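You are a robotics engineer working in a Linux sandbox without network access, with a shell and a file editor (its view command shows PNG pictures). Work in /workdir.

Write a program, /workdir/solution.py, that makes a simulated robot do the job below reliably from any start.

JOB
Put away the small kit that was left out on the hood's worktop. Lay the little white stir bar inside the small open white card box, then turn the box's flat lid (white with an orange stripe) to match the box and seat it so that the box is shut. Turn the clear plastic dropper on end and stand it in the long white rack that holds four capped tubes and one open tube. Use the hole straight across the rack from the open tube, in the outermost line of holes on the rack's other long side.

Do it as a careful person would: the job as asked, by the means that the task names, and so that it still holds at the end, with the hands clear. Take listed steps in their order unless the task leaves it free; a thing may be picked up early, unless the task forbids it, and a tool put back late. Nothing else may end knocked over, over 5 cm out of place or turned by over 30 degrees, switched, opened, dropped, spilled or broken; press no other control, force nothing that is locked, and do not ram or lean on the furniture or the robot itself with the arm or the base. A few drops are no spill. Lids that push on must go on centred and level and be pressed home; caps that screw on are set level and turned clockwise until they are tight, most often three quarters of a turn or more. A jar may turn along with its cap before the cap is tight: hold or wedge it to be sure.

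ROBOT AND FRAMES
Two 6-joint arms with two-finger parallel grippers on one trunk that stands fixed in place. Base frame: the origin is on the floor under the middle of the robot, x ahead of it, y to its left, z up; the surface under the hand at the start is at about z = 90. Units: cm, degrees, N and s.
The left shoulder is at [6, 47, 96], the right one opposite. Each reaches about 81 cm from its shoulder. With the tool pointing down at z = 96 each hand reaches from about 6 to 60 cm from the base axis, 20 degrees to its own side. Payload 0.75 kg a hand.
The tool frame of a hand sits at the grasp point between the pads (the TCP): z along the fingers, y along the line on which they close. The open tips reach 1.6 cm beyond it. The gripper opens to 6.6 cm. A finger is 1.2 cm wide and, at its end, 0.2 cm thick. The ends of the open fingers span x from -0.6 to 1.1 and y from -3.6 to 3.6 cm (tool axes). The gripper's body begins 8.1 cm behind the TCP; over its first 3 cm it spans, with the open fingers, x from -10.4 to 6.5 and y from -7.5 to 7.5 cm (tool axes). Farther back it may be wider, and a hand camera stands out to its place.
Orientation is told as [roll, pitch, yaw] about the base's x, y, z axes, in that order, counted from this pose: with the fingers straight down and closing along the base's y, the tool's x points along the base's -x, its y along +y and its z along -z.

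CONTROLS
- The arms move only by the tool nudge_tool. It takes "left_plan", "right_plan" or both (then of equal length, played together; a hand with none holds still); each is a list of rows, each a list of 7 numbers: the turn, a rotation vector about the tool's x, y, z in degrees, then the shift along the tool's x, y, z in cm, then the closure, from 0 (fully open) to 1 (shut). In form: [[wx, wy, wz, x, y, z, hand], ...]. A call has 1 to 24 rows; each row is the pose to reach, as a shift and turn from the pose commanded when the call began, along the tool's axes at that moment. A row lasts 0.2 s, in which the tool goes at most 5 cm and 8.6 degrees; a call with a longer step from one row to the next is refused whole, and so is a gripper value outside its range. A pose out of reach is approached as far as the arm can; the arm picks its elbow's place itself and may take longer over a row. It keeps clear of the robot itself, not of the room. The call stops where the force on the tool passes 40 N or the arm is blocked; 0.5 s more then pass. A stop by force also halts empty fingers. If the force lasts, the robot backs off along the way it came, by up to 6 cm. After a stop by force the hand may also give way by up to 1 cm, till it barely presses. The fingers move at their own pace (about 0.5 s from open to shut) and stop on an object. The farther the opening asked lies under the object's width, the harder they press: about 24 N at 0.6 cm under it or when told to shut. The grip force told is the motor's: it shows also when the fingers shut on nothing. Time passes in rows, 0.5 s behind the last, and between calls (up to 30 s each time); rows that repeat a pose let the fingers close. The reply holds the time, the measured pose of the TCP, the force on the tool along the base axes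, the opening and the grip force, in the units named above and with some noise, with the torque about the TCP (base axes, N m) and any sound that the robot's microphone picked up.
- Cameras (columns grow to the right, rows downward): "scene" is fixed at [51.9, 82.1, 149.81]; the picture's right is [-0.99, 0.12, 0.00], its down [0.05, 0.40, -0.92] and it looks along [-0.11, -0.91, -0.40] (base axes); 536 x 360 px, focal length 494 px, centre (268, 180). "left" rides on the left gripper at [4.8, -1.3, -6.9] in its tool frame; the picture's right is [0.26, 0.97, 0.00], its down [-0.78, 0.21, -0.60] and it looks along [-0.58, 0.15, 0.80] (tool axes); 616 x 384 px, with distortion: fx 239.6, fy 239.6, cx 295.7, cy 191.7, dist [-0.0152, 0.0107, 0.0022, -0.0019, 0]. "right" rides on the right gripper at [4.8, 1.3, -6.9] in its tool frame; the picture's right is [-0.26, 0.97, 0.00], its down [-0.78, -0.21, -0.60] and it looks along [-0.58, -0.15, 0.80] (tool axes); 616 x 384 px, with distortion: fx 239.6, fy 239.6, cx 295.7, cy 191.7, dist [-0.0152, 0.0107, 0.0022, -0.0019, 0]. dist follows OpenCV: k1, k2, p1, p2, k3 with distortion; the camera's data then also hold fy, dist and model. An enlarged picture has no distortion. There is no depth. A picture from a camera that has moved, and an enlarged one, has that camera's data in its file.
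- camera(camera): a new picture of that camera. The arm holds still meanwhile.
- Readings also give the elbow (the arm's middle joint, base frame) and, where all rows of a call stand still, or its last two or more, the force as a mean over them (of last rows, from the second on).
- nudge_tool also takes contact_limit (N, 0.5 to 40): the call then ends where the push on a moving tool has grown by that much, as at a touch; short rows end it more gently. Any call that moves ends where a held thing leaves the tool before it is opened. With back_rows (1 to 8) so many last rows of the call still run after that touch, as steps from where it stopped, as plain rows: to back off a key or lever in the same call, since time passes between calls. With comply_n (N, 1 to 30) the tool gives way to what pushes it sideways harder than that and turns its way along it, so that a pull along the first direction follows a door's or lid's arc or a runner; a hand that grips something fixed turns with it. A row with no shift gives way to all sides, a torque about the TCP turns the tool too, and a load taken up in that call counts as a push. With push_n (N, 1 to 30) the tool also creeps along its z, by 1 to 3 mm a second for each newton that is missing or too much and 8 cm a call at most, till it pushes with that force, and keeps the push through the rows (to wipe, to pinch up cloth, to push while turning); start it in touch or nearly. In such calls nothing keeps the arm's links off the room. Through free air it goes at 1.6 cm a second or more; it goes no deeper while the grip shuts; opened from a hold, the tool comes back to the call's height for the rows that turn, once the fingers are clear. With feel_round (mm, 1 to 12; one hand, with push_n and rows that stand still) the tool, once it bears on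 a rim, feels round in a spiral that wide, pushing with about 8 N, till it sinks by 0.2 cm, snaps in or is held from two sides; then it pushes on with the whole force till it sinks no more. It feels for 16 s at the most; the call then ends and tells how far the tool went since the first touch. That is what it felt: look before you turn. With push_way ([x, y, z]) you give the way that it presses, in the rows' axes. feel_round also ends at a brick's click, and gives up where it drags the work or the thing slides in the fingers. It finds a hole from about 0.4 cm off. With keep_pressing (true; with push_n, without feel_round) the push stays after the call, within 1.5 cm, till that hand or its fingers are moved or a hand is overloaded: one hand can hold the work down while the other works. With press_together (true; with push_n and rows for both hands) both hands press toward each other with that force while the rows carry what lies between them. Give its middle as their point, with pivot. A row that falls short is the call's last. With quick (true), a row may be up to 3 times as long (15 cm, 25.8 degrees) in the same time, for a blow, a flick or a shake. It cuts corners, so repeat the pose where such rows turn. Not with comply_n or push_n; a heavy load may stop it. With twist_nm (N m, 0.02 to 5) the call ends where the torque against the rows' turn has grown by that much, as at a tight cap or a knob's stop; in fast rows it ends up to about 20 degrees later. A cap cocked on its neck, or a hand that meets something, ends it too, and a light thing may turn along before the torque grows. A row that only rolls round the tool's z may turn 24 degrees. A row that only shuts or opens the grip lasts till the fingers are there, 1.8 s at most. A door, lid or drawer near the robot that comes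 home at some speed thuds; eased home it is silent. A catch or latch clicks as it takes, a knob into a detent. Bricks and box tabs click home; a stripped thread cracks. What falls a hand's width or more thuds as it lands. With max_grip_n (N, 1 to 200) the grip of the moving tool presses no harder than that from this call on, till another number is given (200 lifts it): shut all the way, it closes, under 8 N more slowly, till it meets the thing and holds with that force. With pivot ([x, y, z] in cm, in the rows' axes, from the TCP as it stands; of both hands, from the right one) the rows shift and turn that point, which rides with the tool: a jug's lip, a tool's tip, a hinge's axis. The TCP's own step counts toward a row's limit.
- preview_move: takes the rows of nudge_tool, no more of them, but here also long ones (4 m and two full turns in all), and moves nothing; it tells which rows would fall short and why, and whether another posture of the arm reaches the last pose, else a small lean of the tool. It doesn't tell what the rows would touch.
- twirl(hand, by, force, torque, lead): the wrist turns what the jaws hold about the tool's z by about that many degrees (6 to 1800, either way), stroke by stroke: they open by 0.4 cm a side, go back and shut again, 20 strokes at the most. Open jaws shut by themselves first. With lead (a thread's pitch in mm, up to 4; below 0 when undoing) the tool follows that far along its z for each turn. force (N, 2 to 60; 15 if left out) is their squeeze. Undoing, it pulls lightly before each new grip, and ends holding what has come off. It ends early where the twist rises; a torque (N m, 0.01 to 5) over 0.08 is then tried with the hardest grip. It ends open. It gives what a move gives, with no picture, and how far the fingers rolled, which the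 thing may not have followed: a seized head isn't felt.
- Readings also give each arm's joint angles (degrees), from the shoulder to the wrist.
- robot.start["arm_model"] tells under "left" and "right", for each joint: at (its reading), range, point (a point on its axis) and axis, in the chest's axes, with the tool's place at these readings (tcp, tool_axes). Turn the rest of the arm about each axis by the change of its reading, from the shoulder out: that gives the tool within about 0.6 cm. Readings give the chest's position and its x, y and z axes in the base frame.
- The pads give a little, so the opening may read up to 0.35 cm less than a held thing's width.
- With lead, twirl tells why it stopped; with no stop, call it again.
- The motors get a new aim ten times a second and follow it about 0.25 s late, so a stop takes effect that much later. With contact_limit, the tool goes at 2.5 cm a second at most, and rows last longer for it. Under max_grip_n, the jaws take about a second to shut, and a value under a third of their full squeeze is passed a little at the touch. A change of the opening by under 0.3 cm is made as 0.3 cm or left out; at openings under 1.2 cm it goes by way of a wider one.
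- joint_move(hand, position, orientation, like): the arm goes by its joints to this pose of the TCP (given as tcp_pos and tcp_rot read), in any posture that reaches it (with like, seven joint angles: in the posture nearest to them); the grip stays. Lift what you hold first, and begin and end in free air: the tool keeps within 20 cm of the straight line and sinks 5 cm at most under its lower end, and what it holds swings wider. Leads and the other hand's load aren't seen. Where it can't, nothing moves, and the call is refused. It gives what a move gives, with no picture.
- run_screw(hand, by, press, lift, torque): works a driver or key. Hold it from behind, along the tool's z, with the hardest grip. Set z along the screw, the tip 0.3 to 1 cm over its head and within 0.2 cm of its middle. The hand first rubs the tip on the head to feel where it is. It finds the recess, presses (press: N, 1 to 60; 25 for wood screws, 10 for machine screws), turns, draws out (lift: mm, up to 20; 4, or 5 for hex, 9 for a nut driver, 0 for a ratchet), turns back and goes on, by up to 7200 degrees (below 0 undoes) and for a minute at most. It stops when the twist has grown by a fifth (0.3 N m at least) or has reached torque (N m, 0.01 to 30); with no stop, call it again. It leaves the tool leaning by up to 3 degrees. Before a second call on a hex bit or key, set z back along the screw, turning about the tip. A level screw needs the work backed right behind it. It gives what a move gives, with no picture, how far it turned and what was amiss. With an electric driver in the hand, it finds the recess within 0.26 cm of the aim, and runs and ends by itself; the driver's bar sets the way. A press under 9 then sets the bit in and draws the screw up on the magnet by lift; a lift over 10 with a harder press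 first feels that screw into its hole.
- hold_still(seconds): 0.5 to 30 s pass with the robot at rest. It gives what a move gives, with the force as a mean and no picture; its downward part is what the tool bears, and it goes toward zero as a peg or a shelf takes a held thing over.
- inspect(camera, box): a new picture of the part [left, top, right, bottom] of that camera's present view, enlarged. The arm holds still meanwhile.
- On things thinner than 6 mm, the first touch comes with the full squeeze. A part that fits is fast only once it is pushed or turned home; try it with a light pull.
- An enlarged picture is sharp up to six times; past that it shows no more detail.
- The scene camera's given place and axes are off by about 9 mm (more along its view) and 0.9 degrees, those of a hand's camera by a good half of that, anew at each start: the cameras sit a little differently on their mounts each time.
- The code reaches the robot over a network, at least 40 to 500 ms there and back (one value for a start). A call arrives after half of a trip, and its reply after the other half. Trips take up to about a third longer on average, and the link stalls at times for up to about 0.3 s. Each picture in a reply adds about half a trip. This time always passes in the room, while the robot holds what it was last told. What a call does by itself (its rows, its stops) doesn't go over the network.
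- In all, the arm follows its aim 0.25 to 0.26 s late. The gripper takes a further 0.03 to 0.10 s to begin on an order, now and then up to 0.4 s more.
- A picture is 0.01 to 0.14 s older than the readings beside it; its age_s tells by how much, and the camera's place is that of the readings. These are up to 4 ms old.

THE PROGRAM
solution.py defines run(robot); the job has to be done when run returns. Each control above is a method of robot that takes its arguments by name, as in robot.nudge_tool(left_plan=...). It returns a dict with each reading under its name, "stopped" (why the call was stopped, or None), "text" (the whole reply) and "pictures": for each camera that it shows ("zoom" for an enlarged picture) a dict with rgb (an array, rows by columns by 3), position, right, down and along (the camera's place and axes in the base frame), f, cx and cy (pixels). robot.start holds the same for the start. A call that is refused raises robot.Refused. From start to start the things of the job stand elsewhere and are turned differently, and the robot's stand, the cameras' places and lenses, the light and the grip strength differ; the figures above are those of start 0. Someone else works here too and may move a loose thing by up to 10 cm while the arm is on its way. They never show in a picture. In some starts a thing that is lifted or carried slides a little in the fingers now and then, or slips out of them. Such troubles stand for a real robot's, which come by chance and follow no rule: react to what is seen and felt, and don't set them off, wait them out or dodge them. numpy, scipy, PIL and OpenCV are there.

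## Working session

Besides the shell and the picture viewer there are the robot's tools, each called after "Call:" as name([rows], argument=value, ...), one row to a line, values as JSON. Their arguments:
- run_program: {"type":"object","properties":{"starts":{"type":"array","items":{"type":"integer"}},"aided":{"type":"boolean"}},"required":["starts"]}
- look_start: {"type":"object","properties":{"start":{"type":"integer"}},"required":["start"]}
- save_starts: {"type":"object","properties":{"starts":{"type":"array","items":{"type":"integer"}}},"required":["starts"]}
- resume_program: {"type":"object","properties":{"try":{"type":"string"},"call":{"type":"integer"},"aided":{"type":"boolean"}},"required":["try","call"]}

Start 0 reads:
t: 0.0
left_tcp_pos: [39.66, 47.03, 111.08]
left_tcp_rot: [0.0, 0.5, -0.1]
left_force: [-0.2, 0.6, -0.7]
left_wrist_torque: [0.01, -0.05, -0.01]
left_width: 6.6
left_grip_force: 0.0
left_joint angles: [-0.1, -3.3, 0.0, 84.1, 0.0, 99.7, -0.2]
left_elbow: [10.2, 46.99, 126.29]
right_tcp_pos: [31.55, -27.52, 111.48]
right_tcp_rot: [-0.2, 0.4, 0.1]
right_force: [0.8, -0.3, 0.6]
right_wrist_torque: [-0.01, 0.04, -0.03]
right_width: 6.6
right_grip_force: 0.1
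right_joint angles: [37.3, -6.2, 0.0, 86.6, 0.1, 100.1, 37.2]
right_elbow: [8.2, -45.4, 126.49]
chest position: [-0.01, -0.0, 96.0]
chest axes: [[1.0, 0.0, 0.0], [0.0, 1.0, 0.0], [0.0, 0.0, 1.0]]
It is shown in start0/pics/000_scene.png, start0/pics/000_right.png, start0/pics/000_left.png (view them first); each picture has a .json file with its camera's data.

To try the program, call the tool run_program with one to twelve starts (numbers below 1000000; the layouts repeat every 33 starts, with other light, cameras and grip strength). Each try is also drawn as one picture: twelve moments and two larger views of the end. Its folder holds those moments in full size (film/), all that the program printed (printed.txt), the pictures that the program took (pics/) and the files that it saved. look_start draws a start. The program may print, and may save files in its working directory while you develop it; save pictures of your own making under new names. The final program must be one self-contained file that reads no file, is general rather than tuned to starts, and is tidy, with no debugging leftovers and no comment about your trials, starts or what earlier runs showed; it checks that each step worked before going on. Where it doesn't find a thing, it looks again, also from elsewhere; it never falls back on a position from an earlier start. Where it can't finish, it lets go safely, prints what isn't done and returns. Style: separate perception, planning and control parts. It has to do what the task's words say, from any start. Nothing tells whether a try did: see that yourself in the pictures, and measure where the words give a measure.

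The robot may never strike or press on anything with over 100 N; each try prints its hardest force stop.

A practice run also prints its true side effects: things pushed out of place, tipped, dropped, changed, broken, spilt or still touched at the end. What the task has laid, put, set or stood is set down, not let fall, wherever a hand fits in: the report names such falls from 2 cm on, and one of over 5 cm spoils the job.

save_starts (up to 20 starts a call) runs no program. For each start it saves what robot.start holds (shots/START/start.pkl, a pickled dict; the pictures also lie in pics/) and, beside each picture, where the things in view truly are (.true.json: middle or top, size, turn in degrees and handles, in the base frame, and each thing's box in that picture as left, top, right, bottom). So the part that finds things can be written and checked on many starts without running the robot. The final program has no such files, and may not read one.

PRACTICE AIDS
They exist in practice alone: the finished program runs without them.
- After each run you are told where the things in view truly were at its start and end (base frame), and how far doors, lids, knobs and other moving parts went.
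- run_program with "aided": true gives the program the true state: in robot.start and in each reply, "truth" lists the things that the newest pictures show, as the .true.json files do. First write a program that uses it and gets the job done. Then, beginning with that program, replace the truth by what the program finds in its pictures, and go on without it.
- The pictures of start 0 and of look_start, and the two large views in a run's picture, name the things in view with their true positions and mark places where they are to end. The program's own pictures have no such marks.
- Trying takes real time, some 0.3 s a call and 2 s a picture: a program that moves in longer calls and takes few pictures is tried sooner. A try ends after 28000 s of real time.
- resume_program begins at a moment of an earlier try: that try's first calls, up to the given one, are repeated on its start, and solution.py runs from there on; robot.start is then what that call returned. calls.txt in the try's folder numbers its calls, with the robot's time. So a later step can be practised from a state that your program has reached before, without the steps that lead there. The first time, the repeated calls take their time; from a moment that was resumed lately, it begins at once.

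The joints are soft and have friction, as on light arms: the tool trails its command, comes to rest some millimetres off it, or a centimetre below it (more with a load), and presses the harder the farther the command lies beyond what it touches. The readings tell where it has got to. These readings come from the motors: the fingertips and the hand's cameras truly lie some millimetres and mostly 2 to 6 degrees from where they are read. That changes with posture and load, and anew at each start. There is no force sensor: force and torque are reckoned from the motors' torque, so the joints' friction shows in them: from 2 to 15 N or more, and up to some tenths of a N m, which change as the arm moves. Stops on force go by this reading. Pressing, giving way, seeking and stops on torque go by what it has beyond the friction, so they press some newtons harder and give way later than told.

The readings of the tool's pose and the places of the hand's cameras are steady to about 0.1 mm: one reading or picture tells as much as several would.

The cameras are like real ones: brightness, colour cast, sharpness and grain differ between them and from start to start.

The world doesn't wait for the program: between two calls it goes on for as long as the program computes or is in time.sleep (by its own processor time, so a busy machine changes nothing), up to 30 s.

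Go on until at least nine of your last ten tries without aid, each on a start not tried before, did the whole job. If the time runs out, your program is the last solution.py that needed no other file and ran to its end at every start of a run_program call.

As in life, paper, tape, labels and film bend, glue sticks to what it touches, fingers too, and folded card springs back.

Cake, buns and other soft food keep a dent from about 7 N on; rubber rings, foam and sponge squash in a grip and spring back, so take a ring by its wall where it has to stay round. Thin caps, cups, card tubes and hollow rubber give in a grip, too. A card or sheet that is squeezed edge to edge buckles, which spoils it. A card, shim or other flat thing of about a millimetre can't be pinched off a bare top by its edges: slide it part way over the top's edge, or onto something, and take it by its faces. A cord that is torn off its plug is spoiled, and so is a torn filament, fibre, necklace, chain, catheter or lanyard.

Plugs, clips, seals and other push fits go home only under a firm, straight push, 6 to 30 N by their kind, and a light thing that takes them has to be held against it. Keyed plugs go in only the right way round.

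```bash
cd /workdir; ls -laR . | head -50; cat start0/pics/*.json; nproc; free -g; python3 -c "import cv2, scipy, numpy, PIL; print(cv2.__version__, scipy.__version__, numpy.__version__, PIL.__version__)"; pip list 2>/dev/null
```

```text
.:
total 16
drwxr-xr-x  4 agent agent 4096 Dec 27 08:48 .
drwxr-xr-x 22 root  root  4096 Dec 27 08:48 ..
drwxr-xr-x  2 agent agent 4096 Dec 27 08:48 pics
drwxr-xr-x  3 agent agent 4096 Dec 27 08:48 start0

./pics:
total 8
drwxr-xr-x 2 agent agent 4096 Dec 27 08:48 .
drwxr-xr-x 4 agent agent 4096 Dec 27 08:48 ..

./start0:
total 12
drwxr-xr-x 3 agent agent 4096 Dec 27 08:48 .
drwxr-xr-x 4 agent agent 4096 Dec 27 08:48 ..
drwxr-xr-x 2 agent agent 4096 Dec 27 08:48 pics

./start0/pics:
total 944
drwxr-xr-x 2 agent agent   4096 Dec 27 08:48 .
drwxr-xr-x 3 agent agent   4096 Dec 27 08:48 ..
-rw-r--r-- 1 agent agent    271 Jan  1  1970 000_left.json
-rw-r--r-- 1 agent agent 255760 Jan  1  1970 000_left.png
-rw-r--r-- 1 agent agent    276 Jan  1  1970 000_right.json
-rw-r--r-- 1 agent agent 385956 Jan  1  1970 000_right.png
-rw-r--r-- 1 agent agent    194 Jan  1  1970 000_scene.json
-rw-r--r-- 1 agent agent 297719 Jan  1  1970 000_scene.png
{"position": [35.0, 45.77, 118.01], "right": [-0.2564, 0.9665, 0.0034], "down": [0.7807, 0.2049, 0.5903], "along": [0.57, 0.154, -0.8071], "f": 239.6, "cx": 295.7, "cy": 191.7, "fy": 239.6, "dist": [-0.0152, 0.0107, 0.0022, -0.0019, 0], "model": "radial", "age_s": 0.035}{"position": [26.77, -26.2, 118.4], "right": [0.2536, 0.9672, -0.0033], "down": [0.7799, -0.2025, 0.5922], "along": [0.5722, -0.1528, -0.8057], "f": 239.6, "cx": 295.7, "cy": 191.7, "fy": 239.6, "dist": [-0.0152, 0.0107, 0.0022, -0.0019, 0], "model": "radial", "age_s": 0.016}{"position": [51.9, 82.1, 149.81], "right": [-0.9927, 0.1206, 0.0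], "down": [0.0485, 0.3988, -0.9158], "along": [-0.1105, -0.9091, -0.4017], "f": 494.5, "cx": 268.0, "cy": 180.0, "age_s": 0.077}2
               total        used        free      shared  buff/cache   available
Mem:               3           0           3           0           0           3
Swap:              0           0           0
4.12.0 1.16.1 2.3.5 12.3.0
```

View /workdir/start0/pics/000_scene.png

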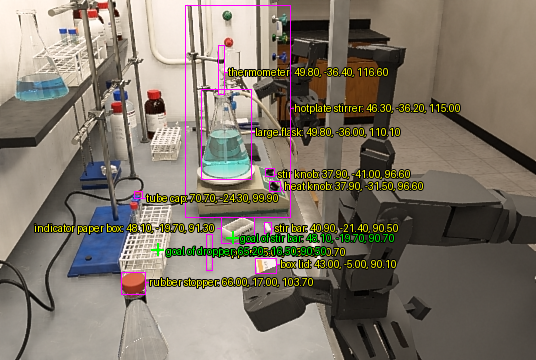

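View /workdir/start0/pics/000_right.png

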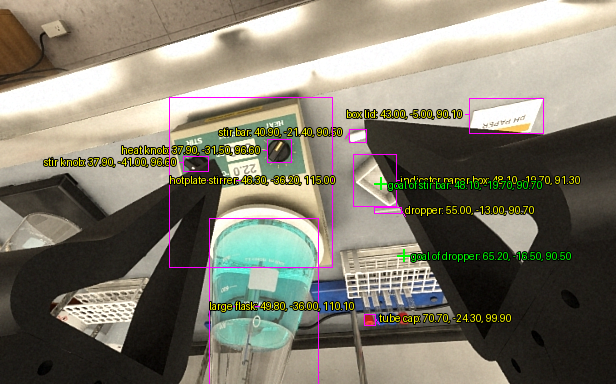

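View /workdir/start0/pics/000_left.png

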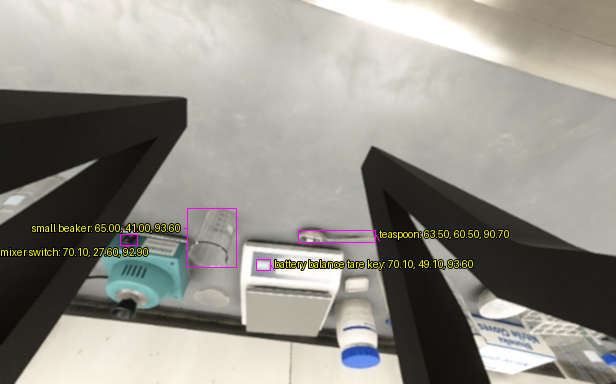

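Call:
save_starts(starts=[0,1,2,3,4,5,6,7,8,9,10,11,12,13,14,15,16,17,18,19])

```text
shots/0: start.pkl, pics/000_scene.true.json, pics/000_right.true.json, pics/000_left.true.json
shots/1: start.pkl, pics/000_scene.true.json, pics/000_right.true.json, pics/000_left.true.json
shots/2: start.pkl, pics/000_scene.true.json, pics/000_right.true.json, pics/000_left.true.json
shots/3: start.pkl, pics/000_scene.true.json, pics/000_right.true.json, pics/000_left.true.json
shots/4: start.pkl, pics/000_scene.true.json, pics/000_right.true.json, pics/000_left.true.json
shots/5: start.pkl, pics/000_scene.true.json, pics/000_right.true.json, pics/000_left.true.json
shots/6: start.pkl, pics/000_scene.true.json, pics/000_right.true.json, pics/000_left.true.json
shots/7: start.pkl, pics/000_scene.true.json, pics/000_right.true.json, pics/000_left.true.json
shots/8: start.pkl, pics/000_scene.true.json, pics/000_right.true.json, pics/000_left.true.json
shots/9: start.pkl, pics/000_scene.true.json, pics/000_right.true.json, pics/000_left.true.json
shots/10: start.pkl, pics/000_scene.true.json, pics/000_right.true.json, pics/000_left.true.json
shots/11: start.pkl, pics/000_scene.true.json, pics/000_right.true.json, pics/000_left.true.json
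shots/12: start.pkl, pics/000_scene.true.json, pics/000_right.true.json, pics/000_left.true.json
shots/13: start.pkl, pics/000_scene.true.json, pics/000_right.true.json, pics/000_left.true.json
shots/14: start.pkl, pics/000_scene.true.json, pics/000_right.true.json, pics/000_left.true.json
shots/15: start.pkl, pics/000_scene.true.json, pics/000_right.true.json, pics/000_left.true.json
shots/16: start.pkl, pics/000_scene.true.json, pics/000_right.true.json, pics/000_left.true.json
shots/17: start.pkl, pics/000_scene.true.json, pics/000_right.true.json, pics/000_left.true.json
shots/18: start.pkl, pics/000_scene.true.json, pics/000_right.true.json, pics/000_left.true.json
shots/19: start.pkl, pics/000_scene.true.json, pics/000_right.true.json, pics/000_left.true.json
```

```bash
cd /workdir; ls -R shots/0; cat shots/0/pics/000_scene.true.json; echo; cat shots/0/pics/000_right.true.json; echo; python3 -c "
import pickle
s=pickle.load(open('shots/0/start.pkl','rb'))
for k,v in s.items():
    if k=='pictures':
        for c,p in v.items(): print(c,{a:(b.shape if a=='rgb' else b) for a,b in p.items()})
    else: print(k,':',v)
"
```

```text
shots/0:
pics
start.pkl

shots/0/pics:
000_left.json
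000_left.png
000_left.true.json
000_right.json
000_right.png
000_right.true.json
000_scene.json
000_scene.png
000_scene.true.json
{"time_s": 0.0, "things": [{"name": "stir bar", "centre": [40.9, -21.4, 90.5], "size": [3.8, 1.0, 1.0], "yaw": -82.0, "tilt": 0, "foot_top_z": [90.0, 91.0], "box": [264, 222, 271, 233]}, {"name": "indicator paper box", "centre": [48.1, -19.7, 91.3], "size": [7.0, 4.0, 2.7], "yaw": -141.0, "tilt": 0, "foot_top_z": [90.0, 92.7], "box": [221, 217, 254, 243]}, {"name": "dropper", "centre": [55.0, -13.0, 90.7], "size": [15.5, 1.3, 1.4], "yaw": -90.0, "tilt": 0, "foot_top_z": [90.0, 91.4], "box": [206, 234, 212, 270]}, {"name": "sample rack front hole", "top": [65.2, -16.5, 90.5], "size": [1.7, 1.7], "yaw": -92.0}, {"name": "heat knob", "centre": [37.9, -31.5, 96.6], "handles": [[37.8, -31.5, 96.8]], "moves": "turns", "axis": [0.49, 0.0, -0.87], "pivot": [38.2, -31.5, 96.0], "now": 0.0, "shut_open": [0.0, 270.0], "box": [269, 181, 280, 191]}, {"name": "large flask", "centre": [49.8, -36.0, 110.1], "size": [12.8, 12.5, 20.5], "yaw": -104.0, "tilt": 0, "foot_top_z": [99.9, 120.3], "box": [201, 89, 251, 179]}, {"name": "stir knob", "centre": [37.9, -41.0, 96.6], "handles": [[37.8, -41.0, 96.8]], "moves": "turns", "axis": [0.49, 0.0, -0.87], "pivot": [38.2, -41.0, 96.0], "now": 90.0, "shut_open": [0.0, 270.0], "box": [265, 168, 274, 176]}, {"name": "thermometer", "centre": [49.8, -36.4, 116.6], "size": [1.2, 1.1, 29.3], "yaw": -135.0, "tilt": 0, "foot_top_z": [101.9, 131.2], "box": [218, 45, 224, 94]}, {"name": "hotplate stirrer", "centre": [46.3, -36.2, 115.0], "size": [15.3, 23.8, 50.0], "yaw": -90.0, "tilt": 0, "foot_top_z": [90.0, 140.0], "box": [185, 5, 290, 217]}, {"name": "small beaker", "centre": [65.0, 41.0, 93.6], "size": [5.6, 5.6, 7.1], "yaw":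 -125.0, "tilt": 0, "foot_top_z": [90.0, 97.1]}, {"name": "box lid", "centre": [43.0, -5.0, 90.1], "size": [7.2, 4.2, 0.3], "yaw": -90.0, "tilt": 0, "foot_top_z": [90.0, 90.3], "box": [255, 258, 276, 273]}, {"name": "teaspoon", "centre": [63.5, 60.5, 90.7], "size": [14.0, 2.9, 1.4], "yaw": -84.0, "tilt": 0, "foot_top_z": [90.0, 91.4], "handles": [[63.3, 62.4, 90.7]]}, {"name": "battery balance tare key", "centre": [70.1, 49.1, 93.6], "handles": [[70.0, 49.0, 93.7]], "moves": "slides", "axis": [0.52, 0.06, -0.85], "now": -0.0, "shut_open": [0.0, 0.2]}, {"name": "mixer switch", "centre": [70.1, 27.6, 92.9], "handles": [[69.8, 27.6, 92.8]], "moves": "turns", "axis": [0.0, 1.0, 0.0], "pivot": [70.4, 27.6, 92.9], "now": -11.0, "shut_open": [-11.0, 11.0]}, {"name": "rubber stopper", "centre": [66.0, 17.0, 103.7], "size": [3.7, 3.7, 2.8], "yaw": -60.0, "tilt": 0, "foot_top_z": [102.3, 105.1], "box": [121, 272, 145, 294]}, {"name": "tube cap", "centre": [70.7, -24.3, 99.9], "size": [1.6, 1.6, 1.2], "yaw": -115.0, "tilt": 0, "foot_top_z": [99.3, 100.4], "box": [134, 191, 142, 198]}]}
{"time_s": 0.0, "things": [{"name": "stir bar", "centre": [40.9, -21.4, 90.5], "size": [3.8, 1.0, 1.0], "yaw": -82.0, "tilt": 0, "foot_top_z": [90.0, 91.0], "box": [349, 129, 366, 142]}, {"name": "indicator paper box", "centre": [48.1, -19.7, 91.3], "size": [7.0, 4.0, 2.7], "yaw": -141.0, "tilt": 0, "foot_top_z": [90.0, 92.7], "box": [353, 154, 396, 206]}, {"name": "dropper", "centre": [55.0, -13.0, 90.7], "size": [15.5, 1.3, 1.4], "yaw": -90.0, "tilt": 0, "foot_top_z": [90.0, 91.4], "box": [374, 207, 401, 213]}, {"name": "sample rack front hole", "top": [65.2, -16.5, 90.5], "size": [1.7, 1.7], "yaw": -92.0}, {"name": "heat knob", "centre": [37.9, -31.5, 96.6], "handles": [[37.8, -31.5, 96.8]], "moves":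 "turns", "axis": [0.49, 0.0, -0.87], "pivot": [38.2, -31.5, 96.0], "now": 0.0, "shut_open": [0.0, 270.0], "box": [267, 139, 291, 162]}, {"name": "large flask", "centre": [49.8, -36.0, 110.1], "size": [12.8, 12.5, 20.5], "yaw": -104.0, "tilt": 0, "foot_top_z": [99.9, 120.3], "box": [209, 218, 318, 393]}, {"name": "stir knob", "centre": [37.9, -41.0, 96.6], "handles": [[37.8, -41.0, 96.8]], "moves": "turns", "axis": [0.49, 0.0, -0.87], "pivot": [38.2, -41.0, 96.0], "now": 90.0, "shut_open": [0.0, 270.0], "box": [183, 156, 208, 171]}, {"name": "thermometer", "centre": [49.8, -36.4, 116.6], "size": [1.2, 1.1, 29.3], "yaw": -135.0, "tilt": 0, "foot_top_z": [101.9, 131.2]}, {"name": "hotplate stirrer", "centre": [46.3, -36.2, 115.0], "size": [15.3, 23.8, 50.0], "yaw": -90.0, "tilt": 0, "foot_top_z": [90.0, 140.0], "box": [169, 97, 332, 267]}, {"name": "small beaker", "centre": [65.0, 41.0, 93.6], "size": [5.6, 5.6, 7.1], "yaw": -125.0, "tilt": 0, "foot_top_z": [90.0, 97.1]}, {"name": "box lid", "centre": [43.0, -5.0, 90.1], "size": [7.2, 4.2, 0.3], "yaw": -90.0, "tilt": 0, "foot_top_z": [90.0, 90.3], "box": [469, 98, 543, 133]}, {"name": "teaspoon", "centre": [63.5, 60.5, 90.7], "size": [14.0, 2.9, 1.4], "yaw": -84.0, "tilt": 0, "foot_top_z": [90.0, 91.4], "handles": [[63.3, 62.4, 90.7]]}, {"name": "battery balance tare key", "centre": [70.1, 49.1, 93.6], "handles": [[70.0, 49.0, 93.7]], "moves": "slides", "axis": [0.52, 0.06, -0.85], "now": -0.0, "shut_open": [0.0, 0.2]}, {"name": "mixer switch", "centre": [70.1, 27.6, 92.9], "handles": [[69.8, 27.6, 92.8]], "moves": "turns", "axis": [0.0, 1.0, 0.0], "pivot": [70.4, 27.6, 92.9], "now": -11.0, "shut_open": [-11.0, 11.0]}, {"name": "rubber stopper", "centre": [66.0, 17.0, 103.7], "size": [3.7, 3.7, 2.8], "yaw": -60.0, "tilt":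 0, "foot_top_z": [102.3, 105.1]}, {"name": "tube cap", "centre": [70.7, -24.3, 99.9], "size": [1.6, 1.6, 1.2], "yaw": -115.0, "tilt": 0, "foot_top_z": [99.3, 100.4], "box": [364, 314, 375, 325]}]}
stopped : None
text : t: 0.0
left_tcp_pos: [39.66, 47.03, 111.08]
left_tcp_rot: [0.0, 0.5, -0.1]
left_force: [-0.2, 0.6, -0.7]
left_wrist_torque: [0.01, -0.05, -0.01]
left_width: 6.6
left_grip_force: 0.0
left_joint angles: [-0.1, -3.3, 0.0, 84.1, 0.0, 99.7, -0.2]
left_elbow: [10.2, 46.99, 126.29]
right_tcp_pos: [31.55, -27.52, 111.48]
right_tcp_rot: [-0.2, 0.4, 0.1]
right_force: [0.8, -0.3, 0.6]
right_wrist_torque: [-0.01, 0.04, -0.03]
right_width: 6.6
right_grip_force: 0.1
right_joint angles: [37.3, -6.2, 0.0, 86.6, 0.1, 100.1, 37.2]
right_elbow: [8.2, -45.4, 126.49]
chest position: [-0.01, -0.0, 96.0]
chest axes: [[1.0, 0.0, 0.0], [0.0, 1.0, 0.0], [0.0, 0.0, 1.0]]
t : 0.0
left_tcp_pos : [39.66, 47.03, 111.08]
left_tcp_rot : [0.0, 0.5, -0.1]
left_force : [-0.2, 0.6, -0.7]
left_wrist_torque : [0.01, -0.05, -0.01]
left_width : 6.6
left_grip_force : 0.0
left_joint angles : [-0.1, -3.3, 0.0, 84.1, 0.0, 99.7, -0.2]
left_elbow : [10.2, 46.99, 126.29]
right_tcp_pos : [31.55, -27.52, 111.48]
right_tcp_rot : [-0.2, 0.4, 0.1]
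right_force : [0.8, -0.3, 0.6]
right_wrist_torque : [-0.01, 0.04, -0.03]
right_width : 6.6
right_grip_force : 0.1
right_joint angles : [37.3, -6.2, 0.0, 86.6, 0.1, 100.1, 37.2]
right_elbow : [8.2, -45.4, 126.49]
chest position : [-0.01, -0.0, 96.0]
chest axes : [[1.0, 0.0, 0.0], [0.0, 1.0, 0.0], [0.0, 0.0, 1.0]]
scene {'position': array([ 51.9 ,  82.1 , 149.81]), 'right': array([-0.9927,  0.1206,  0.    ]), 'down': array([ 0.0485,  0.3988, -0.9158]), 'along': array([-0.1105, -0.9091, -0.4017]), 'f': 494.5, 'cx': 268.0, 'cy': 180.0, 'age_s': 0.077, 'rgb': (360, 536, 3)}
right {'position': array([ 26.77, -26.2 , 118.4 ]), 'right': array([ 0.2536,  0.9672, -0.0033]), 'down': array([ 0.7799, -0.2025,  0.5922]), 'along': array([ 0.5722, -0.1528, -0.8057]), 'f': 239.6, 'cx': 295.7, 'cy': 191.7, 'fy': 239.6, 'dist': array([-0.0152,  0.0107,  0.0022, -0.0019,  0.    ]), 'model': 'radial', 'age_s': 0.016, 'rgb': (384, 616, 3)}
left {'position': array([ 35.  ,  45.77, 118.01]), 'right': array([-0.2564,  0.9665,  0.0034]), 'down': array([0.7807, 0.2049, 0.5903]), 'along': array([ 0.57  ,  0.154 , -0.8071]), 'f': 239.6, 'cx': 295.7, 'cy': 191.7, 'fy': 239.6, 'dist': array([-0.0152,  0.0107,  0.0022, -0.0019,  0.    ]), 'model': 'radial', 'age_s': 0.035, 'rgb': (384, 616, 3)}
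arm_model : {'left': {'at': [-0.11, -3.26, 0.0, 84.14, 0.03, 99.68, -0.22], 'range': [[-175.0, 175.0], [-104.0, 70.0], [0.0, 0.0], [2.0, 178.0], [-175.0, 175.0], [-105.0, 126.0], [-175.0, 175.0]], 'point': [[6.0, 47.0, -4.81], [6.0, 47.0, 0.0], [6.0, 47.0, 0.0], [10.24, 47.01, 30.29], [29.98, 47.05, 33.46], [39.86, 47.07, 35.05], [39.76, 47.06, 24.57]], 'axis': [[0.0, 0.0, -1.0], [-0.002, 1.0, 0.0], [0.0, 0.0, 0.0], [-0.002, 1.0, 0.0], [-0.9873, -0.002, -0.1586], [-0.0019, 1.0, -0.0005], [0.0096, 0.0005, 1.0]], 'slides': [False, False, False, False, False, False, False], 'tcp': [39.67, 47.06, 15.08], 'tool_axes': [[-1.0, 0.0011, 0.0088], [0.001, 1.0, -0.0006], [-0.0088, -0.0006, -1.0]]}, 'right': {'at': [37.29, -6.15, 0.0, 86.58, 0.1, 100.05, 37.2], 'range': [[-175.0, 175.0], [-104.0, 70.0], [0.0, 0.0], [2.0, 178.0], [-175.0, 175.0], [-105.0, 126.0], [-175.0, 175.0]], 'point': [[6.0, -47.0, -4.8], [6.0, -47.0, 0.0], [6.0, -47.0, 0.0], [8.15, -45.36, 30.47], [23.84, -33.42, 33.79], [31.69, -27.44, 35.46], [31.61, -27.48, 24.98]], 'axis': [[0.0, 0.0, 1.0], [-0.6058, 0.7956, 0.0], [0.0, 0.0, 0.0], [-0.6058, 0.7956, 0.0], [0.7845, 0.5973, 0.1664], [-0.606, 0.7955, 0.0017], [-0.0077, -0.0037, -1.0]], 'slides': [False, False, False, False, False, False, False], 'tcp': [31.54, -27.52, 15.48], 'tool_axes': [[-1.0, -0.0011, 0.0069], [-0.0011, 1.0, -0.0037], [-0.0069, -0.0037, -1.0]]}}
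```

Call:
save_starts(starts=[20,21,22,23,24,25,26,27,28,29,30,31,32])

```text
shots/20: start.pkl, pics/000_scene.true.json, pics/000_right.true.json, pics/000_left.true.json
shots/21: start.pkl, pics/000_scene.true.json, pics/000_right.true.json, pics/000_left.true.json
shots/22: start.pkl, pics/000_scene.true.json, pics/000_right.true.json, pics/000_left.true.json
shots/23: start.pkl, pics/000_scene.true.json, pics/000_right.true.json, pics/000_left.true.json
shots/24: start.pkl, pics/000_scene.true.json, pics/000_right.true.json, pics/000_left.true.json
shots/25: start.pkl, pics/000_scene.true.json, pics/000_right.true.json, pics/000_left.true.json
shots/26: start.pkl, pics/000_scene.true.json, pics/000_right.true.json, pics/000_left.true.json
shots/27: start.pkl, pics/000_scene.true.json, pics/000_right.true.json, pics/000_left.true.json
start 28: the simulator could not run this start; take another
shots/29: start.pkl, pics/000_scene.true.json, pics/000_right.true.json, pics/000_left.true.json
shots/30: start.pkl, pics/000_scene.true.json, pics/000_right.true.json, pics/000_left.true.json
shots/31: start.pkl, pics/000_scene.true.json, pics/000_right.true.json, pics/000_left.true.json
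shots/32: start.pkl, pics/000_scene.true.json, pics/000_right.true.json, pics/000_left.true.json
```

```bash
cd /workdir; mkdir -p dev tmp; cat > dev/summ.py <<'E'
import pickle, json, glob, numpy as np, os
for i in range(33):
    if not os.path.exists(f'shots/{i}'): continue
    s=pickle.load(open(f'shots/{i}/start.pkl','rb'))
    T={}
    for c in ['scene','right','left']:
        for t in json.load(open(f'shots/{i}/pics/000_{c}.true.json'))['things']:
            T.setdefault(t['name'],t)
    def f(n):
        t=T.get(n)
        if not t: return f'{n}: none'
        return f"{t.get('centre',t.get('top'))} y{t.get('yaw')} s{t.get('size')}"
    print(i,'L',s['left_tcp_pos'],'R',s['right_tcp_pos'], 'cam', s['pictures']['scene']['position'], s['chest position'])
    for n in ['stir bar','indicator paper box','box lid','dropper','sample rack front hole','hotplate stirrer','tube cap','rubber stopper']:
        print('    ',n,f(n))
E
python3 dev/summ.py
```

```text
0 L [39.66, 47.03, 111.08] R [31.55, -27.52, 111.48] cam [ 51.9   82.1  149.81] [-0.01, -0.0, 96.0]
     stir bar [40.9, -21.4, 90.5] y-82.0 s[3.8, 1.0, 1.0]
     indicator paper box [48.1, -19.7, 91.3] y-141.0 s[7.0, 4.0, 2.7]
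     box lid [43.0, -5.0, 90.1] y-90.0 s[7.2, 4.2, 0.3]
     dropper [55.0, -13.0, 90.7] y-90.0 s[15.5, 1.3, 1.4]
     sample rack front hole [65.2, -16.5, 90.5] y-92.0 s[1.7, 1.7]
     hotplate stirrer [46.3, -36.2, 115.0] y-90.0 s[15.3, 23.8, 50.0]
     tube cap [70.7, -24.3, 99.9] y-115.0 s[1.6, 1.6, 1.2]
     rubber stopper [66.0, 17.0, 103.7] y-60.0 s[3.7, 3.7, 2.8]
1 L [40.11, 12.26, 111.2] R [29.77, -19.27, 113.39] cam [ 65.28 -69.37 191.87] [0.02, 0.01, 96.0]
     stir bar [36.7, -6.6, 90.5] y-83.0 s[3.8, 1.0, 1.0]
     indicator paper box [47.9, -13.3, 91.3] y-154.0 s[7.0, 4.0, 2.7]
     box lid [38.0, 0.0, 90.1] y-90.0 s[7.2, 4.2, 0.3]
     dropper [45.1, 0.0, 90.7] y95.0 s[15.5, 1.3, 1.4]
     sample rack front hole [60.2, -11.5, 90.5] y-92.0 s[1.7, 1.7]
     hotplate stirrer [41.3, -31.2, 115.0] y-90.0 s[15.3, 23.8, 50.0]
     tube cap [65.7, -19.3, 99.9] y-115.0 s[1.6, 1.6, 1.2]
     rubber stopper [61.0, 22.0, 103.7] y-60.0 s[3.7, 3.7, 2.8]
2 L [30.02, 47.01, 115.78] R [27.01, -22.98, 116.17] cam [ 17.28  72.36 164.78] [-0.01, -0.0, 96.0]
     stir bar [42.5, -24.3, 90.5] y31.0 s[3.8, 1.0, 1.0]
     indicator paper box [33.3, -12.7, 91.4] y163.0 s[7.0, 4.0, 2.7]
     box lid [38.0, -5.0, 90.1] y-90.0 s[7.2, 4.2, 0.3]
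     dropper [48.0, -13.3, 90.7] y56.0 s[15.5, 1.3, 1.4]
     sample rack front hole [60.2, -16.5, 90.5] y-92.0 s[1.7, 1.7]
     hotplate stirrer [41.3, -36.2, 115.0] y-90.0 s[15.3, 23.8, 50.0]
     tube cap [65.7, -24.3, 99.9] y-115.0 s[1.6, 1.6, 1.2]
     rubber stopper rubber stopper: none
3 L [30.05, 46.97, 115.75] R [30.5, -28.72, 116.47] cam [ 75.32 -42.15 162.46] [0.01, 0.01, 96.0]
     stir bar [41.7, -25.5, 90.5] y-17.0 s[3.8, 1.0, 1.0]
     indicator paper box [42.8, -10.6, 91.3] y-180.0 s[7.0, 4.0, 2.7]
     box lid [38.0, -5.0, 90.1] y-90.0 s[7.2, 4.2, 0.3]
     dropper [39.3, -15.5, 90.7] y2.0 s[15.5, 1.3, 1.4]
     sample rack front hole [60.2, -16.5, 90.5] y-92.0 s[1.7, 1.7]
     hotplate stirrer [41.3, -36.2, 115.0] y-90.0 s[15.3, 23.8, 50.0]
     tube cap [65.7, -24.3, 99.9] y-115.0 s[1.6, 1.6, 1.2]
     rubber stopper rubber stopper: none
4 L [28.47, 5.4, 111.18] R [30.04, -18.8, 111.39] cam [ 81.59  34.33 158.95] [0.02, 0.0, 95.99]
     stir bar [47.1, -18.7, 90.5] y174.0 s[3.8, 1.0, 1.0]
     indicator paper box [46.5, -8.7, 91.3] y61.0 s[7.0, 4.0, 2.7]
     box lid [48.0, 0.0, 90.1] y-90.0 s[7.2, 4.2, 0.3]
     dropper [57.3, -9.8, 90.7] y-95.0 s[15.5, 1.3, 1.4]
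     sample rack front hole [70.2, -11.5, 90.5] y-92.0 s[1.7, 1.7]
     hotplate stirrer [51.3, -31.2, 115.0] y-90.0 s[15.3, 23.8, 50.0]
     tube cap tube cap: none
     rubber stopper rubber stopper: none
5 L [27.01, 9.99, 111.31] R [31.15, -16.92, 111.36] cam [ 70.78  24.96 168.63] [0.0, 0.0, 96.0]
     stir bar [31.8, -6.6, 90.5] y-151.0 s[3.8, 1.0, 1.0]
     indicator paper box [38.7, -1.4, 91.3] y-94.0 s[7.0, 4.0, 2.7]
     box lid [38.0, 10.0, 90.1] y-90.0 s[7.2, 4.2, 0.3]
     dropper [47.1, -2.9, 90.7] y-66.0 s[15.5, 1.3, 1.4]
     sample rack front hole [60.2, -1.5, 90.5] y-92.0 s[1.7, 1.7]
     hotplate stirrer [41.3, -21.2, 115.0] y-90.0 s[15.3, 23.8, 50.0]
     tube cap [65.7, -9.3, 99.9] y-115.0 s[1.6, 1.6, 1.2]
     rubber stopper rubber stopper: none
6 L [39.72, 47.06, 113.13] R [29.02, -20.35, 113.58] cam [ 72.98  77.95 157.31] [0.01, -0.0, 96.01]
     stir bar [36.1, -11.3, 90.5] y89.0 s[3.8, 1.0, 1.0]
     indicator paper box [48.3, -15.3, 91.3] y101.0 s[7.0, 4.0, 2.7]
     box lid [43.0, -5.0, 90.1] y-90.0 s[7.2, 4.2, 0.3]
     dropper [55.0, -13.0, 90.7] y-90.0 s[15.5, 1.3, 1.4]
     sample rack front hole [65.2, -16.5, 90.5] y-92.0 s[1.7, 1.7]
     hotplate stirrer [46.3, -36.2, 115.0] y-90.0 s[15.3, 23.8, 50.0]
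     tube cap tube cap: none
     rubber stopper [66.0, 17.0, 103.7] y-60.0 s[3.7, 3.7, 2.8]
7 L [30.02, 46.97, 115.51] R [30.71, -28.38, 115.93] cam [-11.31 -21.19 165.75] [0.0, -0.01, 96.02]
     stir bar [42.0, -23.3, 90.5] y19.0 s[3.8, 1.0, 1.0]
     indicator paper box [43.9, -16.0, 91.3] y-98.0 s[7.0, 4.0, 2.7]
     box lid [43.0, -5.0, 90.1] y-90.0 s[7.2, 4.2, 0.3]
     dropper [51.0, -10.2, 90.7] y73.0 s[15.5, 1.3, 1.4]
     sample rack front hole [65.2, -16.5, 90.5] y-92.0 s[1.7, 1.7]
     hotplate stirrer [46.3, -36.2, 115.0] y-90.0 s[15.3, 23.8, 50.0]
     tube cap [70.7, -24.3, 99.9] y-115.0 s[1.6, 1.6, 1.2]
     rubber stopper rubber stopper: none
8 L [41.73, 24.31, 111.24] R [27.59, -8.8, 111.22] cam [ 76.47 -29.   160.74] [0.0, -0.0, 95.99]
     stir bar [41.8, -8.4, 90.5] y148.0 s[3.8, 1.0, 1.0]
     indicator paper box [46.2, 9.4, 91.3] y-3.0 s[7.0, 4.0, 2.7]
     box lid [38.0, 10.0, 90.1] y-90.0 s[7.2, 4.2, 0.3]
     dropper [48.9, -1.9, 90.7] y-93.0 s[15.5, 1.3, 1.4]
     sample rack front hole [60.2, -1.5, 90.5] y-92.0 s[1.7, 1.7]
     hotplate stirrer [41.3, -21.2, 115.0] y-90.0 s[15.3, 23.8, 50.0]
     tube cap tube cap: none
     rubber stopper [61.0, 32.0, 103.7] y-60.0 s[3.7, 3.7, 2.8]
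9 L [41.35, 25.0, 111.33] R [26.8, -11.12, 111.37] cam [-49.36  81.97 210.  ] [-0.0, -0.0, 96.0]
     stir bar [33.6, 5.9, 90.5] y-62.0 s[3.8, 1.0, 1.0]
     indicator paper box [39.9, 3.6, 91.3] y1.0 s[7.0, 4.0, 2.7]
     box lid [38.0, 10.0, 90.1] y-90.0 s[7.2, 4.2, 0.3]
     dropper [47.8, -0.6, 90.7] y-89.0 s[15.5, 1.3, 1.4]
     sample rack front hole [60.2, -1.5, 90.5] y-92.0 s[1.7, 1.7]
     hotplate stirrer [41.3, -21.2, 115.0] y-90.0 s[15.3, 23.8, 50.0]
     tube cap [65.9, -3.6, 99.9] y-120.0 s[1.6, 1.6, 1.2]
     rubber stopper [61.0, 32.0, 103.7] y-60.0 s[3.7, 3.7, 2.8]
10 L [26.33, 11.68, 114.01] R [30.86, -17.34, 111.38] cam [ 74.05  33.54 162.22] [-0.01, -0.01, 96.01]
     stir bar [35.4, -8.8, 90.5] y28.0 s[3.8, 1.0, 1.0]
     indicator paper box [42.8, -4.9, 91.3] y66.0 s[7.0, 4.0, 2.7]
     box lid [38.0, 10.0, 90.1] y-90.0 s[7.2, 4.2, 0.3]
     dropper [42.5, 8.2, 90.7] y81.0 s[15.5, 1.3, 1.4]
     sample rack front hole [60.2, -1.5, 90.5] y-92.0 s[1.7, 1.7]
     hotplate stirrer [41.3, -21.2, 115.0] y-90.0 s[15.3, 23.8, 50.0]
     tube cap [65.7, -9.3, 99.9] y-115.0 s[1.6, 1.6, 1.2]
     rubber stopper rubber stopper: none
11 L [39.66, 46.93, 111.08] R [28.94, -20.46, 111.43] cam [ 72.68  59.3  169.61] [-0.01, 0.0, 95.98]
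     stir bar [36.9, -22.0, 90.5] y150.0 s[3.8, 1.0, 1.0]
     indicator paper box [45.4, -14.3, 91.3] y94.0 s[7.0, 4.0, 2.7]
     box lid [38.0, -5.0, 90.1] y-90.0 s[7.2, 4.2, 0.3]
     dropper [50.0, -13.0, 90.7] y-90.0 s[15.5, 1.3, 1.4]
     sample rack front hole [60.2, -16.5, 90.5] y-92.0 s[1.7, 1.7]
     hotplate stirrer [41.3, -36.2, 115.0] y-90.0 s[15.3, 23.8, 50.0]
     tube cap tube cap: none
     rubber stopper [61.0, 17.0, 103.7] y-60.0 s[3.7, 3.7, 2.8]
12 L [27.57, 8.52, 111.25] R [30.99, -17.21, 111.35] cam [ 78.37  18.61 168.42] [0.02, 0.01, 96.01]
     stir bar [41.3, -9.5, 90.5] y-126.0 s[3.8, 1.0, 1.0]
     indicator paper box [47.0, -2.6, 91.3] y23.0 s[7.0, 4.0, 2.7]
     box lid [43.0, 5.0, 90.1] y-90.0 s[7.2, 4.2, 0.3]
     dropper [55.0, -3.0, 90.7] y-90.0 s[15.5, 1.3, 1.4]
     sample rack front hole [65.2, -6.5, 90.5] y-92.0 s[1.7, 1.7]
     hotplate stirrer [46.3, -26.2, 115.0] y-90.0 s[15.3, 23.8, 50.0]
     tube cap [70.7, -14.3, 99.9] y-115.0 s[1.6, 1.6, 1.2]
     rubber stopper [66.0, 27.0, 103.7] y-60.0 s[3.7, 3.7, 2.8]
13 L [39.66, 46.94, 111.11] R [29.53, -19.65, 111.37] cam [ 60.74  72.45 167.96] [0.0, -0.0, 95.99]
     stir bar [36.2, -18.4, 90.5] y49.0 s[3.8, 1.0, 1.0]
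     indicator paper box [32.1, -4.5, 91.3] y-90.0 s[7.0, 4.0, 2.7]
     box lid [38.0, -5.0, 90.1] y-90.0 s[7.2, 4.2, 0.3]
     dropper [46.2, -10.9, 90.7] y100.0 s[15.5, 1.3, 1.4]
     sample rack front hole [60.2, -16.5, 90.5] y-92.0 s[1.7, 1.7]
     hotplate stirrer [41.3, -36.2, 115.0] y-90.0 s[15.3, 23.8, 50.0]
     tube cap tube cap: none
     rubber stopper [61.0, 17.0, 103.7] y-60.0 s[3.7, 3.7, 2.8]
14 L [41.72, 19.44, 111.21] R [32.37, -71.85, 111.04] cam [-41.47  60.16 226.48] [0.0, -0.0, 95.99]
     stir bar [42.6, -10.4, 90.5] y34.0 s[3.8, 1.0, 1.0]
     indicator paper box [33.7, -1.7, 91.4] y138.0 s[7.0, 4.0, 2.7]
     box lid [38.0, 10.0, 90.1] y-90.0 s[7.2, 4.2, 0.3]
     dropper [45.6, 6.0, 90.7] y78.0 s[15.5, 1.3, 1.4]
     sample rack front hole [60.2, -1.5, 90.5] y-92.0 s[1.7, 1.7]
     hotplate stirrer hotplate stirrer: none
     tube cap tube cap: none
     rubber stopper [61.0, 32.0, 103.7] y-60.0 s[3.7, 3.7, 2.8]
15 L [39.69, 47.03, 110.78] R [30.66, -17.77, 111.33] cam [ 42.89 -49.36 162.89] [0.02, 0.01, 96.0]
     stir bar [47.0, -15.8, 90.5] y-29.0 s[3.8, 1.0, 1.0]
     indicator paper box [41.8, -9.0, 91.3] y-149.0 s[7.0, 4.0, 2.7]
     box lid [43.0, 0.0, 90.1] y-90.0 s[7.2, 4.2, 0.3]
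     dropper [55.5, -10.4, 90.7] y-81.0 s[15.5, 1.3, 1.4]
     sample rack front hole [65.2, -11.5, 90.5] y-92.0 s[1.7, 1.7]
     hotplate stirrer [46.3, -31.2, 115.0] y-90.0 s[15.3, 23.8, 50.0]
     tube cap tube cap: none
     rubber stopper [66.0, 22.0, 103.7] y-60.0 s[3.7, 3.7, 2.8]
16 L [39.7, 46.95, 113.47] R [28.62, -20.89, 113.93] cam [ 66.63 -49.09 164.01] [-0.01, -0.02, 96.0]
     stir bar [37.2, -13.3, 90.5] y-77.0 s[3.8, 1.0, 1.0]
     indicator paper box [47.8, -19.7, 91.3] y33.0 s[7.0, 4.0, 2.7]
     box lid [43.0, -5.0, 90.1] y-90.0 s[7.2, 4.2, 0.3]
     dropper [54.2, -6.2, 90.7] y76.0 s[15.5, 1.3, 1.4]
     sample rack front hole [65.2, -16.5, 90.5] y-92.0 s[1.7, 1.7]
     hotplate stirrer [46.3, -36.2, 115.0] y-90.0 s[15.3, 23.8, 50.0]
     tube cap tube cap: none
     rubber stopper [66.0, 17.0, 103.7] y-60.0 s[3.7, 3.7, 2.8]
17 L [29.99, 47.04, 115.84] R [33.3, -35.61, 116.28] cam [ 76.34  70.05 155.44] [0.01, -0.02, 96.0]
     stir bar [39.3, -28.8, 90.5] y96.0 s[3.8, 1.0, 1.0]
     indicator paper box [49.0, -24.5, 91.3] y-82.0 s[7.0, 4.0, 2.7]
     box lid [43.0, -10.0, 90.1] y-90.0 s[7.2, 4.2, 0.3]
     dropper [55.0, -18.0, 90.7] y-90.0 s[15.5, 1.3, 1.4]
     sample rack front hole [65.2, -21.5, 90.5] y-92.0 s[1.7, 1.7]
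     hotplate stirrer [46.3, -41.2, 115.0] y-90.0 s[15.3, 23.8, 50.0]
     tube cap [70.7, -29.3, 99.9] y-115.0 s[1.6, 1.6, 1.2]
     rubber stopper rubber stopper: none
18 L [27.98, 7.21, 111.29] R [31.11, -73.01, 111.33] cam [ 17.7  -88.7  175.15] [0.0, 0.01, 96.0]
     stir bar [47.8, -10.7, 90.5] y63.0 s[3.8, 1.0, 1.0]
     indicator paper box [37.4, -2.7, 91.4] y68.0 s[7.0, 4.0, 2.7]
     box lid [43.0, 5.0, 90.1] y-90.0 s[7.2, 4.2, 0.3]
     dropper [54.8, 4.6, 90.7] y100.0 s[15.5, 1.3, 1.4]
     sample rack front hole [65.2, -6.5, 90.5] y-92.0 s[1.7, 1.7]
     hotplate stirrer hotplate stirrer: none
     tube cap tube cap: none
     rubber stopper rubber stopper: none
19 L [30.04, 47.0, 115.18] R [30.72, -28.44, 115.68] cam [ 77.94 101.5  175.08] [-0.0, -0.01, 96.02]
     stir bar [45.1, -23.0, 90.5] y-12.0 s[3.8, 1.0, 1.0]
     indicator paper box [37.4, -14.8, 91.4] y118.0 s[7.0, 4.0, 2.7]
     box lid [43.0, -5.0, 90.1] y-90.0 s[7.2, 4.2, 0.3]
     dropper [53.7, -10.8, 90.7] y76.0 s[15.5, 1.3, 1.4]
     sample rack front hole [65.2, -16.5, 90.5] y-92.0 s[1.7, 1.7]
     hotplate stirrer [46.3, -36.2, 115.0] y-90.0 s[15.3, 23.8, 50.0]
     tube cap [70.7, -24.3, 99.9] y-115.0 s[1.6, 1.6, 1.2]
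     rubber stopper rubber stopper: none
20 L [39.68, 47.05, 110.87] R [29.02, -20.3, 111.38] cam [ 68.47  80.55 151.19] [0.0, -0.0, 96.0]
     stir bar [46.7, -19.6, 90.5] y-65.0 s[3.8, 1.0, 1.0]
     indicator paper box [40.6, -12.5, 91.3] y178.0 s[7.0, 4.0, 2.7]
     box lid [43.0, -5.0, 90.1] y-90.0 s[7.2, 4.2, 0.3]
     dropper [51.9, -16.2, 90.7] y-76.0 s[15.5, 1.3, 1.4]
     sample rack front hole [65.2, -16.5, 90.5] y-92.0 s[1.7, 1.7]
     hotplate stirrer [46.3, -36.2, 115.0] y-90.0 s[15.3, 23.8, 50.0]
     tube cap tube cap: none
     rubber stopper [66.0, 17.0, 103.7] y-60.0 s[3.7, 3.7, 2.8]
21 L [39.67, 47.08, 111.06] R [29.85, -19.11, 111.36] cam [ 15.93  58.22 175.47] [0.0, -0.01, 95.99]
     stir bar [41.4, -15.2, 90.5] y-55.0 s[3.8, 1.0, 1.0]
     indicator paper box [56.0, -13.7, 91.3] y-7.0 s[7.0, 4.0, 2.7]
     box lid [48.0, 0.0, 90.1] y-90.0 s[7.2, 4.2, 0.3]
     dropper [62.1, -12.4, 90.7] y90.0 s[15.5, 1.3, 1.4]
     sample rack front hole [70.2, -11.5, 90.5] y-92.0 s[1.7, 1.7]
     hotplate stirrer [51.3, -31.2, 115.0] y-90.0 s[15.3, 23.8, 50.0]
     tube cap tube cap: none
     rubber stopper [71.0, 22.0, 103.7] y-60.0 s[3.7, 3.7, 2.8]
22 L [43.16, 23.95, 111.29] R [25.88, -13.15, 111.37] cam [ 16.38 -47.81 155.73] [-0.0, 0.01, 96.0]
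     stir bar [40.6, 1.8, 90.5] y-60.0 s[3.8, 1.0, 1.0]
     indicator paper box [40.4, -5.8, 91.3] y93.0 s[7.0, 4.0, 2.7]
     box lid [38.0, 10.0, 90.1] y-90.0 s[7.2, 4.2, 0.3]
     dropper [47.9, 5.2, 90.7] y63.0 s[15.5, 1.3, 1.4]
     sample rack front hole [60.2, -1.5, 90.5] y-92.0 s[1.7, 1.7]
     hotplate stirrer [41.3, -21.2, 115.0] y-90.0 s[15.3, 23.8, 50.0]
     tube cap [65.9, -3.6, 99.9] y-120.0 s[1.6, 1.6, 1.2]
     rubber stopper [61.0, 32.0, 103.7] y-60.0 s[3.7, 3.7, 2.8]
23 L [39.68, 47.09, 110.96] R [29.25, -19.99, 111.39] cam [ 71.82  57.17 170.46] [-0.01, 0.02, 96.01]
     stir bar [37.5, -17.5, 90.5] y-7.0 s[3.8, 1.0, 1.0]
     indicator paper box [33.3, -7.3, 91.4] y-7.0 s[7.0, 4.0, 2.7]
     box lid [38.0, 0.0, 90.1] y-90.0 s[7.2, 4.2, 0.3]
     dropper [46.9, -9.7, 90.7] y81.0 s[15.5, 1.3, 1.4]
     sample rack front hole [60.2, -11.5, 90.5] y-92.0 s[1.7, 1.7]
     hotplate stirrer [41.3, -31.2, 115.0] y-90.0 s[15.3, 23.8, 50.0]
     tube cap tube cap: none
     rubber stopper [61.0, 22.0, 103.7] y-60.0 s[3.7, 3.7, 2.8]
24 L [39.63, 46.97, 110.97] R [29.76, -19.27, 111.38] cam [ 45.47 -46.51 170.68] [-0.02, 0.01, 96.0]
     stir bar [49.3, -20.4, 90.5] y111.0 s[3.8, 1.0, 1.0]
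     indicator paper box [48.2, -8.0, 91.3] y-79.0 s[7.0, 4.0, 2.7]
     box lid [43.0, -5.0, 90.1] y-90.0 s[7.2, 4.2, 0.3]
     dropper [54.2, -17.2, 90.7] y78.0 s[15.5, 1.3, 1.4]
     sample rack front hole [65.2, -16.5, 90.5] y-92.0 s[1.7, 1.7]
     hotplate stirrer [46.3, -36.2, 115.0] y-90.0 s[15.3, 23.8, 50.0]
     tube cap tube cap: none
     rubber stopper [66.0, 17.0, 103.7] y-60.0 s[3.7, 3.7, 2.8]
25 L [30.05, 47.01, 115.79] R [26.79, -23.24, 116.59] cam [ 76.18  47.19 175.57] [-0.01, 0.0, 95.99]
     stir bar [33.8, -10.2, 90.5] y108.0 s[3.8, 1.0, 1.0]
     indicator paper box [43.0, -5.5, 91.3] y87.0 s[7.0, 4.0, 2.7]
     box lid [38.0, -5.0, 90.1] y-90.0 s[7.2, 4.2, 0.3]
     dropper [44.8, -18.8, 90.7] y166.0 s[15.5, 1.3, 1.4]
     sample rack front hole [60.2, -16.5, 90.5] y-92.0 s[1.7, 1.7]
     hotplate stirrer [41.3, -36.2, 115.0] y-90.0 s[15.3, 23.8, 50.0]
     tube cap [65.7, -24.3, 99.9] y-115.0 s[1.6, 1.6, 1.2]
     rubber stopper rubber stopper: none
26 L [39.68, 46.96, 110.94] R [29.22, -20.09, 111.4] cam [ 62.82  74.85 159.68] [-0.01, 0.01, 96.01]
     stir bar [40.7, -15.9, 90.5] y-27.0 s[3.8, 1.0, 1.0]
     indicator paper box [49.3, -23.7, 91.3] y-165.0 s[7.0, 4.0, 2.7]
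     box lid [43.0, -5.0, 90.1] y-90.0 s[7.2, 4.2, 0.3]
     dropper [51.8, -4.5, 90.7] y105.0 s[15.5, 1.3, 1.4]
     sample rack front hole [65.2, -16.5, 90.5] y-92.0 s[1.7, 1.7]
     hotplate stirrer [46.3, -36.2, 115.0] y-90.0 s[15.3, 23.8, 50.0]
     tube cap tube cap: none
     rubber stopper [66.0, 17.0, 103.7] y-60.0 s[3.7, 3.7, 2.8]
27 L [27.72, 7.88, 111.31] R [30.12, -18.64, 111.38] cam [ 81.93 -40.46 159.58] [0.0, 0.0, 96.0]
     stir bar [43.8, -12.0, 90.5] y153.0 s[3.8, 1.0, 1.0]
     indicator paper box [40.7, -3.6, 91.3] y-143.0 s[7.0, 4.0, 2.7]
     box lid [43.0, 5.0, 90.1] y-90.0 s[7.2, 4.2, 0.3]
     dropper [53.2, -7.9, 90.7] y76.0 s[15.5, 1.3, 1.4]
     sample rack front hole [65.2, -6.5, 90.5] y-92.0 s[1.7, 1.7]
     hotplate stirrer [46.3, -26.2, 115.0] y-90.0 s[15.3, 23.8, 50.0]
     tube cap [70.7, -14.3, 99.9] y-115.0 s[1.6, 1.6, 1.2]
     rubber stopper [66.0, 27.0, 103.7] y-60.0 s[3.7, 3.7, 2.8]
29 L [28.05, 6.76, 111.28] R [26.78, -11.2, 111.3] cam [ 15.56 -50.41 161.35] [0.01, 0.01, 95.99]
     stir bar [38.5, -6.1, 90.5] y-174.0 s[3.8, 1.0, 1.0]
     indicator paper box [48.7, -5.4, 91.3] y56.0 s[7.0, 4.0, 2.7]
     box lid [43.0, 5.0, 90.1] y-90.0 s[7.2, 4.2, 0.3]
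     dropper [55.7, -3.2, 90.7] y87.0 s[15.5, 1.3, 1.4]
     sample rack front hole [65.2, -6.5, 90.5] y-92.0 s[1.7, 1.7]
     hotplate stirrer [46.3, -26.2, 115.0] y-90.0 s[15.3, 23.8, 50.0]
     tube cap tube cap: none
     rubber stopper [66.0, 27.0, 103.7] y-60.0 s[3.7, 3.7, 2.8]
30 L [39.69, 46.91, 110.93] R [37.5, -31.53, 111.36] cam [  6.57 -26.55 175.95] [0.02, 0.0, 96.0]
     stir bar [40.3, -16.9, 90.5] y-25.0 s[3.8, 1.0, 1.0]
     indicator paper box [39.2, -9.5, 91.3] y-7.0 s[7.0, 4.0, 2.7]
     box lid box lid: none
     dropper [49.9, -12.5, 90.7] y99.0 s[15.5, 1.3, 1.4]
     sample rack front hole [65.2, -11.5, 90.5] y-92.0 s[1.7, 1.7]
     hotplate stirrer [46.3, -31.2, 115.0] y-90.0 s[15.3, 23.8, 50.0]
     tube cap [70.7, -19.3, 99.9] y-115.0 s[1.6, 1.6, 1.2]
     rubber stopper [66.0, 22.0, 103.7] y-60.0 s[3.7, 3.7, 2.8]
31 L [27.49, 9.13, 111.28] R [27.82, -8.26, 111.29] cam [ 31.4  52.8 162.5] [-0.0, 0.0, 96.03]
     stir bar [34.1, -9.0, 90.5] y164.0 s[3.8, 1.0, 1.0]
     indicator paper box [32.6, 6.1, 91.4] y76.0 s[7.0, 4.0, 2.7]
     box lid [38.0, 10.0, 90.1] y-90.0 s[7.2, 4.2, 0.3]
     dropper [47.9, 0.2, 90.7] y-124.0 s[15.5, 1.3, 1.4]
     sample rack front hole [60.2, -1.5, 90.5] y-92.0 s[1.7, 1.7]
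     hotplate stirrer [41.3, -21.2, 115.0] y-90.0 s[15.3, 23.8, 50.0]
     tube cap [65.7, -9.3, 99.9] y-115.0 s[1.6, 1.6, 1.2]
     rubber stopper rubber stopper: none
32 L [32.2, 34.92, 114.24] R [30.05, -46.95, 115.79] cam [ 60.57  61.7  177.1 ] [0.01, -0.01, 96.0]
     stir bar [37.8, 29.7, 90.5] y109.0 s[3.8, 1.0, 1.0]
     indicator paper box [40.6, 39.8, 91.3] y-175.0 s[7.0, 4.0, 2.7]
     box lid box lid: none
     dropper [48.9, 35.7, 90.7] y-95.0 s[15.5, 1.3, 1.4]
     sample rack front hole [60.2, 38.5, 90.5] y-92.0 s[1.7, 1.7]
     hotplate stirrer [41.3, 18.8, 115.0] y-90.0 s[15.3, 23.8, 50.0]
     tube cap tube cap: none
     rubber stopper rubber stopper: none
```

```bash
cd /workdir; cat > dev/mont.py <<'E'
import pickle, numpy as np, os, cv2, sys
def mont(ims, cols, name):
    h=max(i.shape[0] for i in ims); w=max(i.shape[1] for i in ims)
    rows=(len(ims)+cols-1)//cols
    M=np.zeros((rows*h,cols*w,3),np.uint8)
    for k,i in enumerate(ims):
        M[(k//cols)*h:(k//cols)*h+i.shape[0],(k%cols)*w:(k%cols)*w+i.shape[1]]=i
    cv2.imwrite(name,M[:,:,::-1])
if __name__=='__main__':
    ids=[i for i in range(33) if os.path.exists(f'shots/{i}')]
    for c in ['scene','right']:
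        for k in range(0,len(ids),12):
            ims=[]
            for i in ids[k:k+12]:
                s=pickle.load(open(f'shots/{i}/start.pkl','rb'))
                im=s['pictures'][c]['rgb'].copy()
                cv2.putText(im,str(i),(5,25),0,0.8,(255,0,0),2)
                ims.append(im)
            mont(ims,3,f'tmp/m_{c}_{k//12}.png')
E
python3 dev/mont.py
```

```text
(no output)
```

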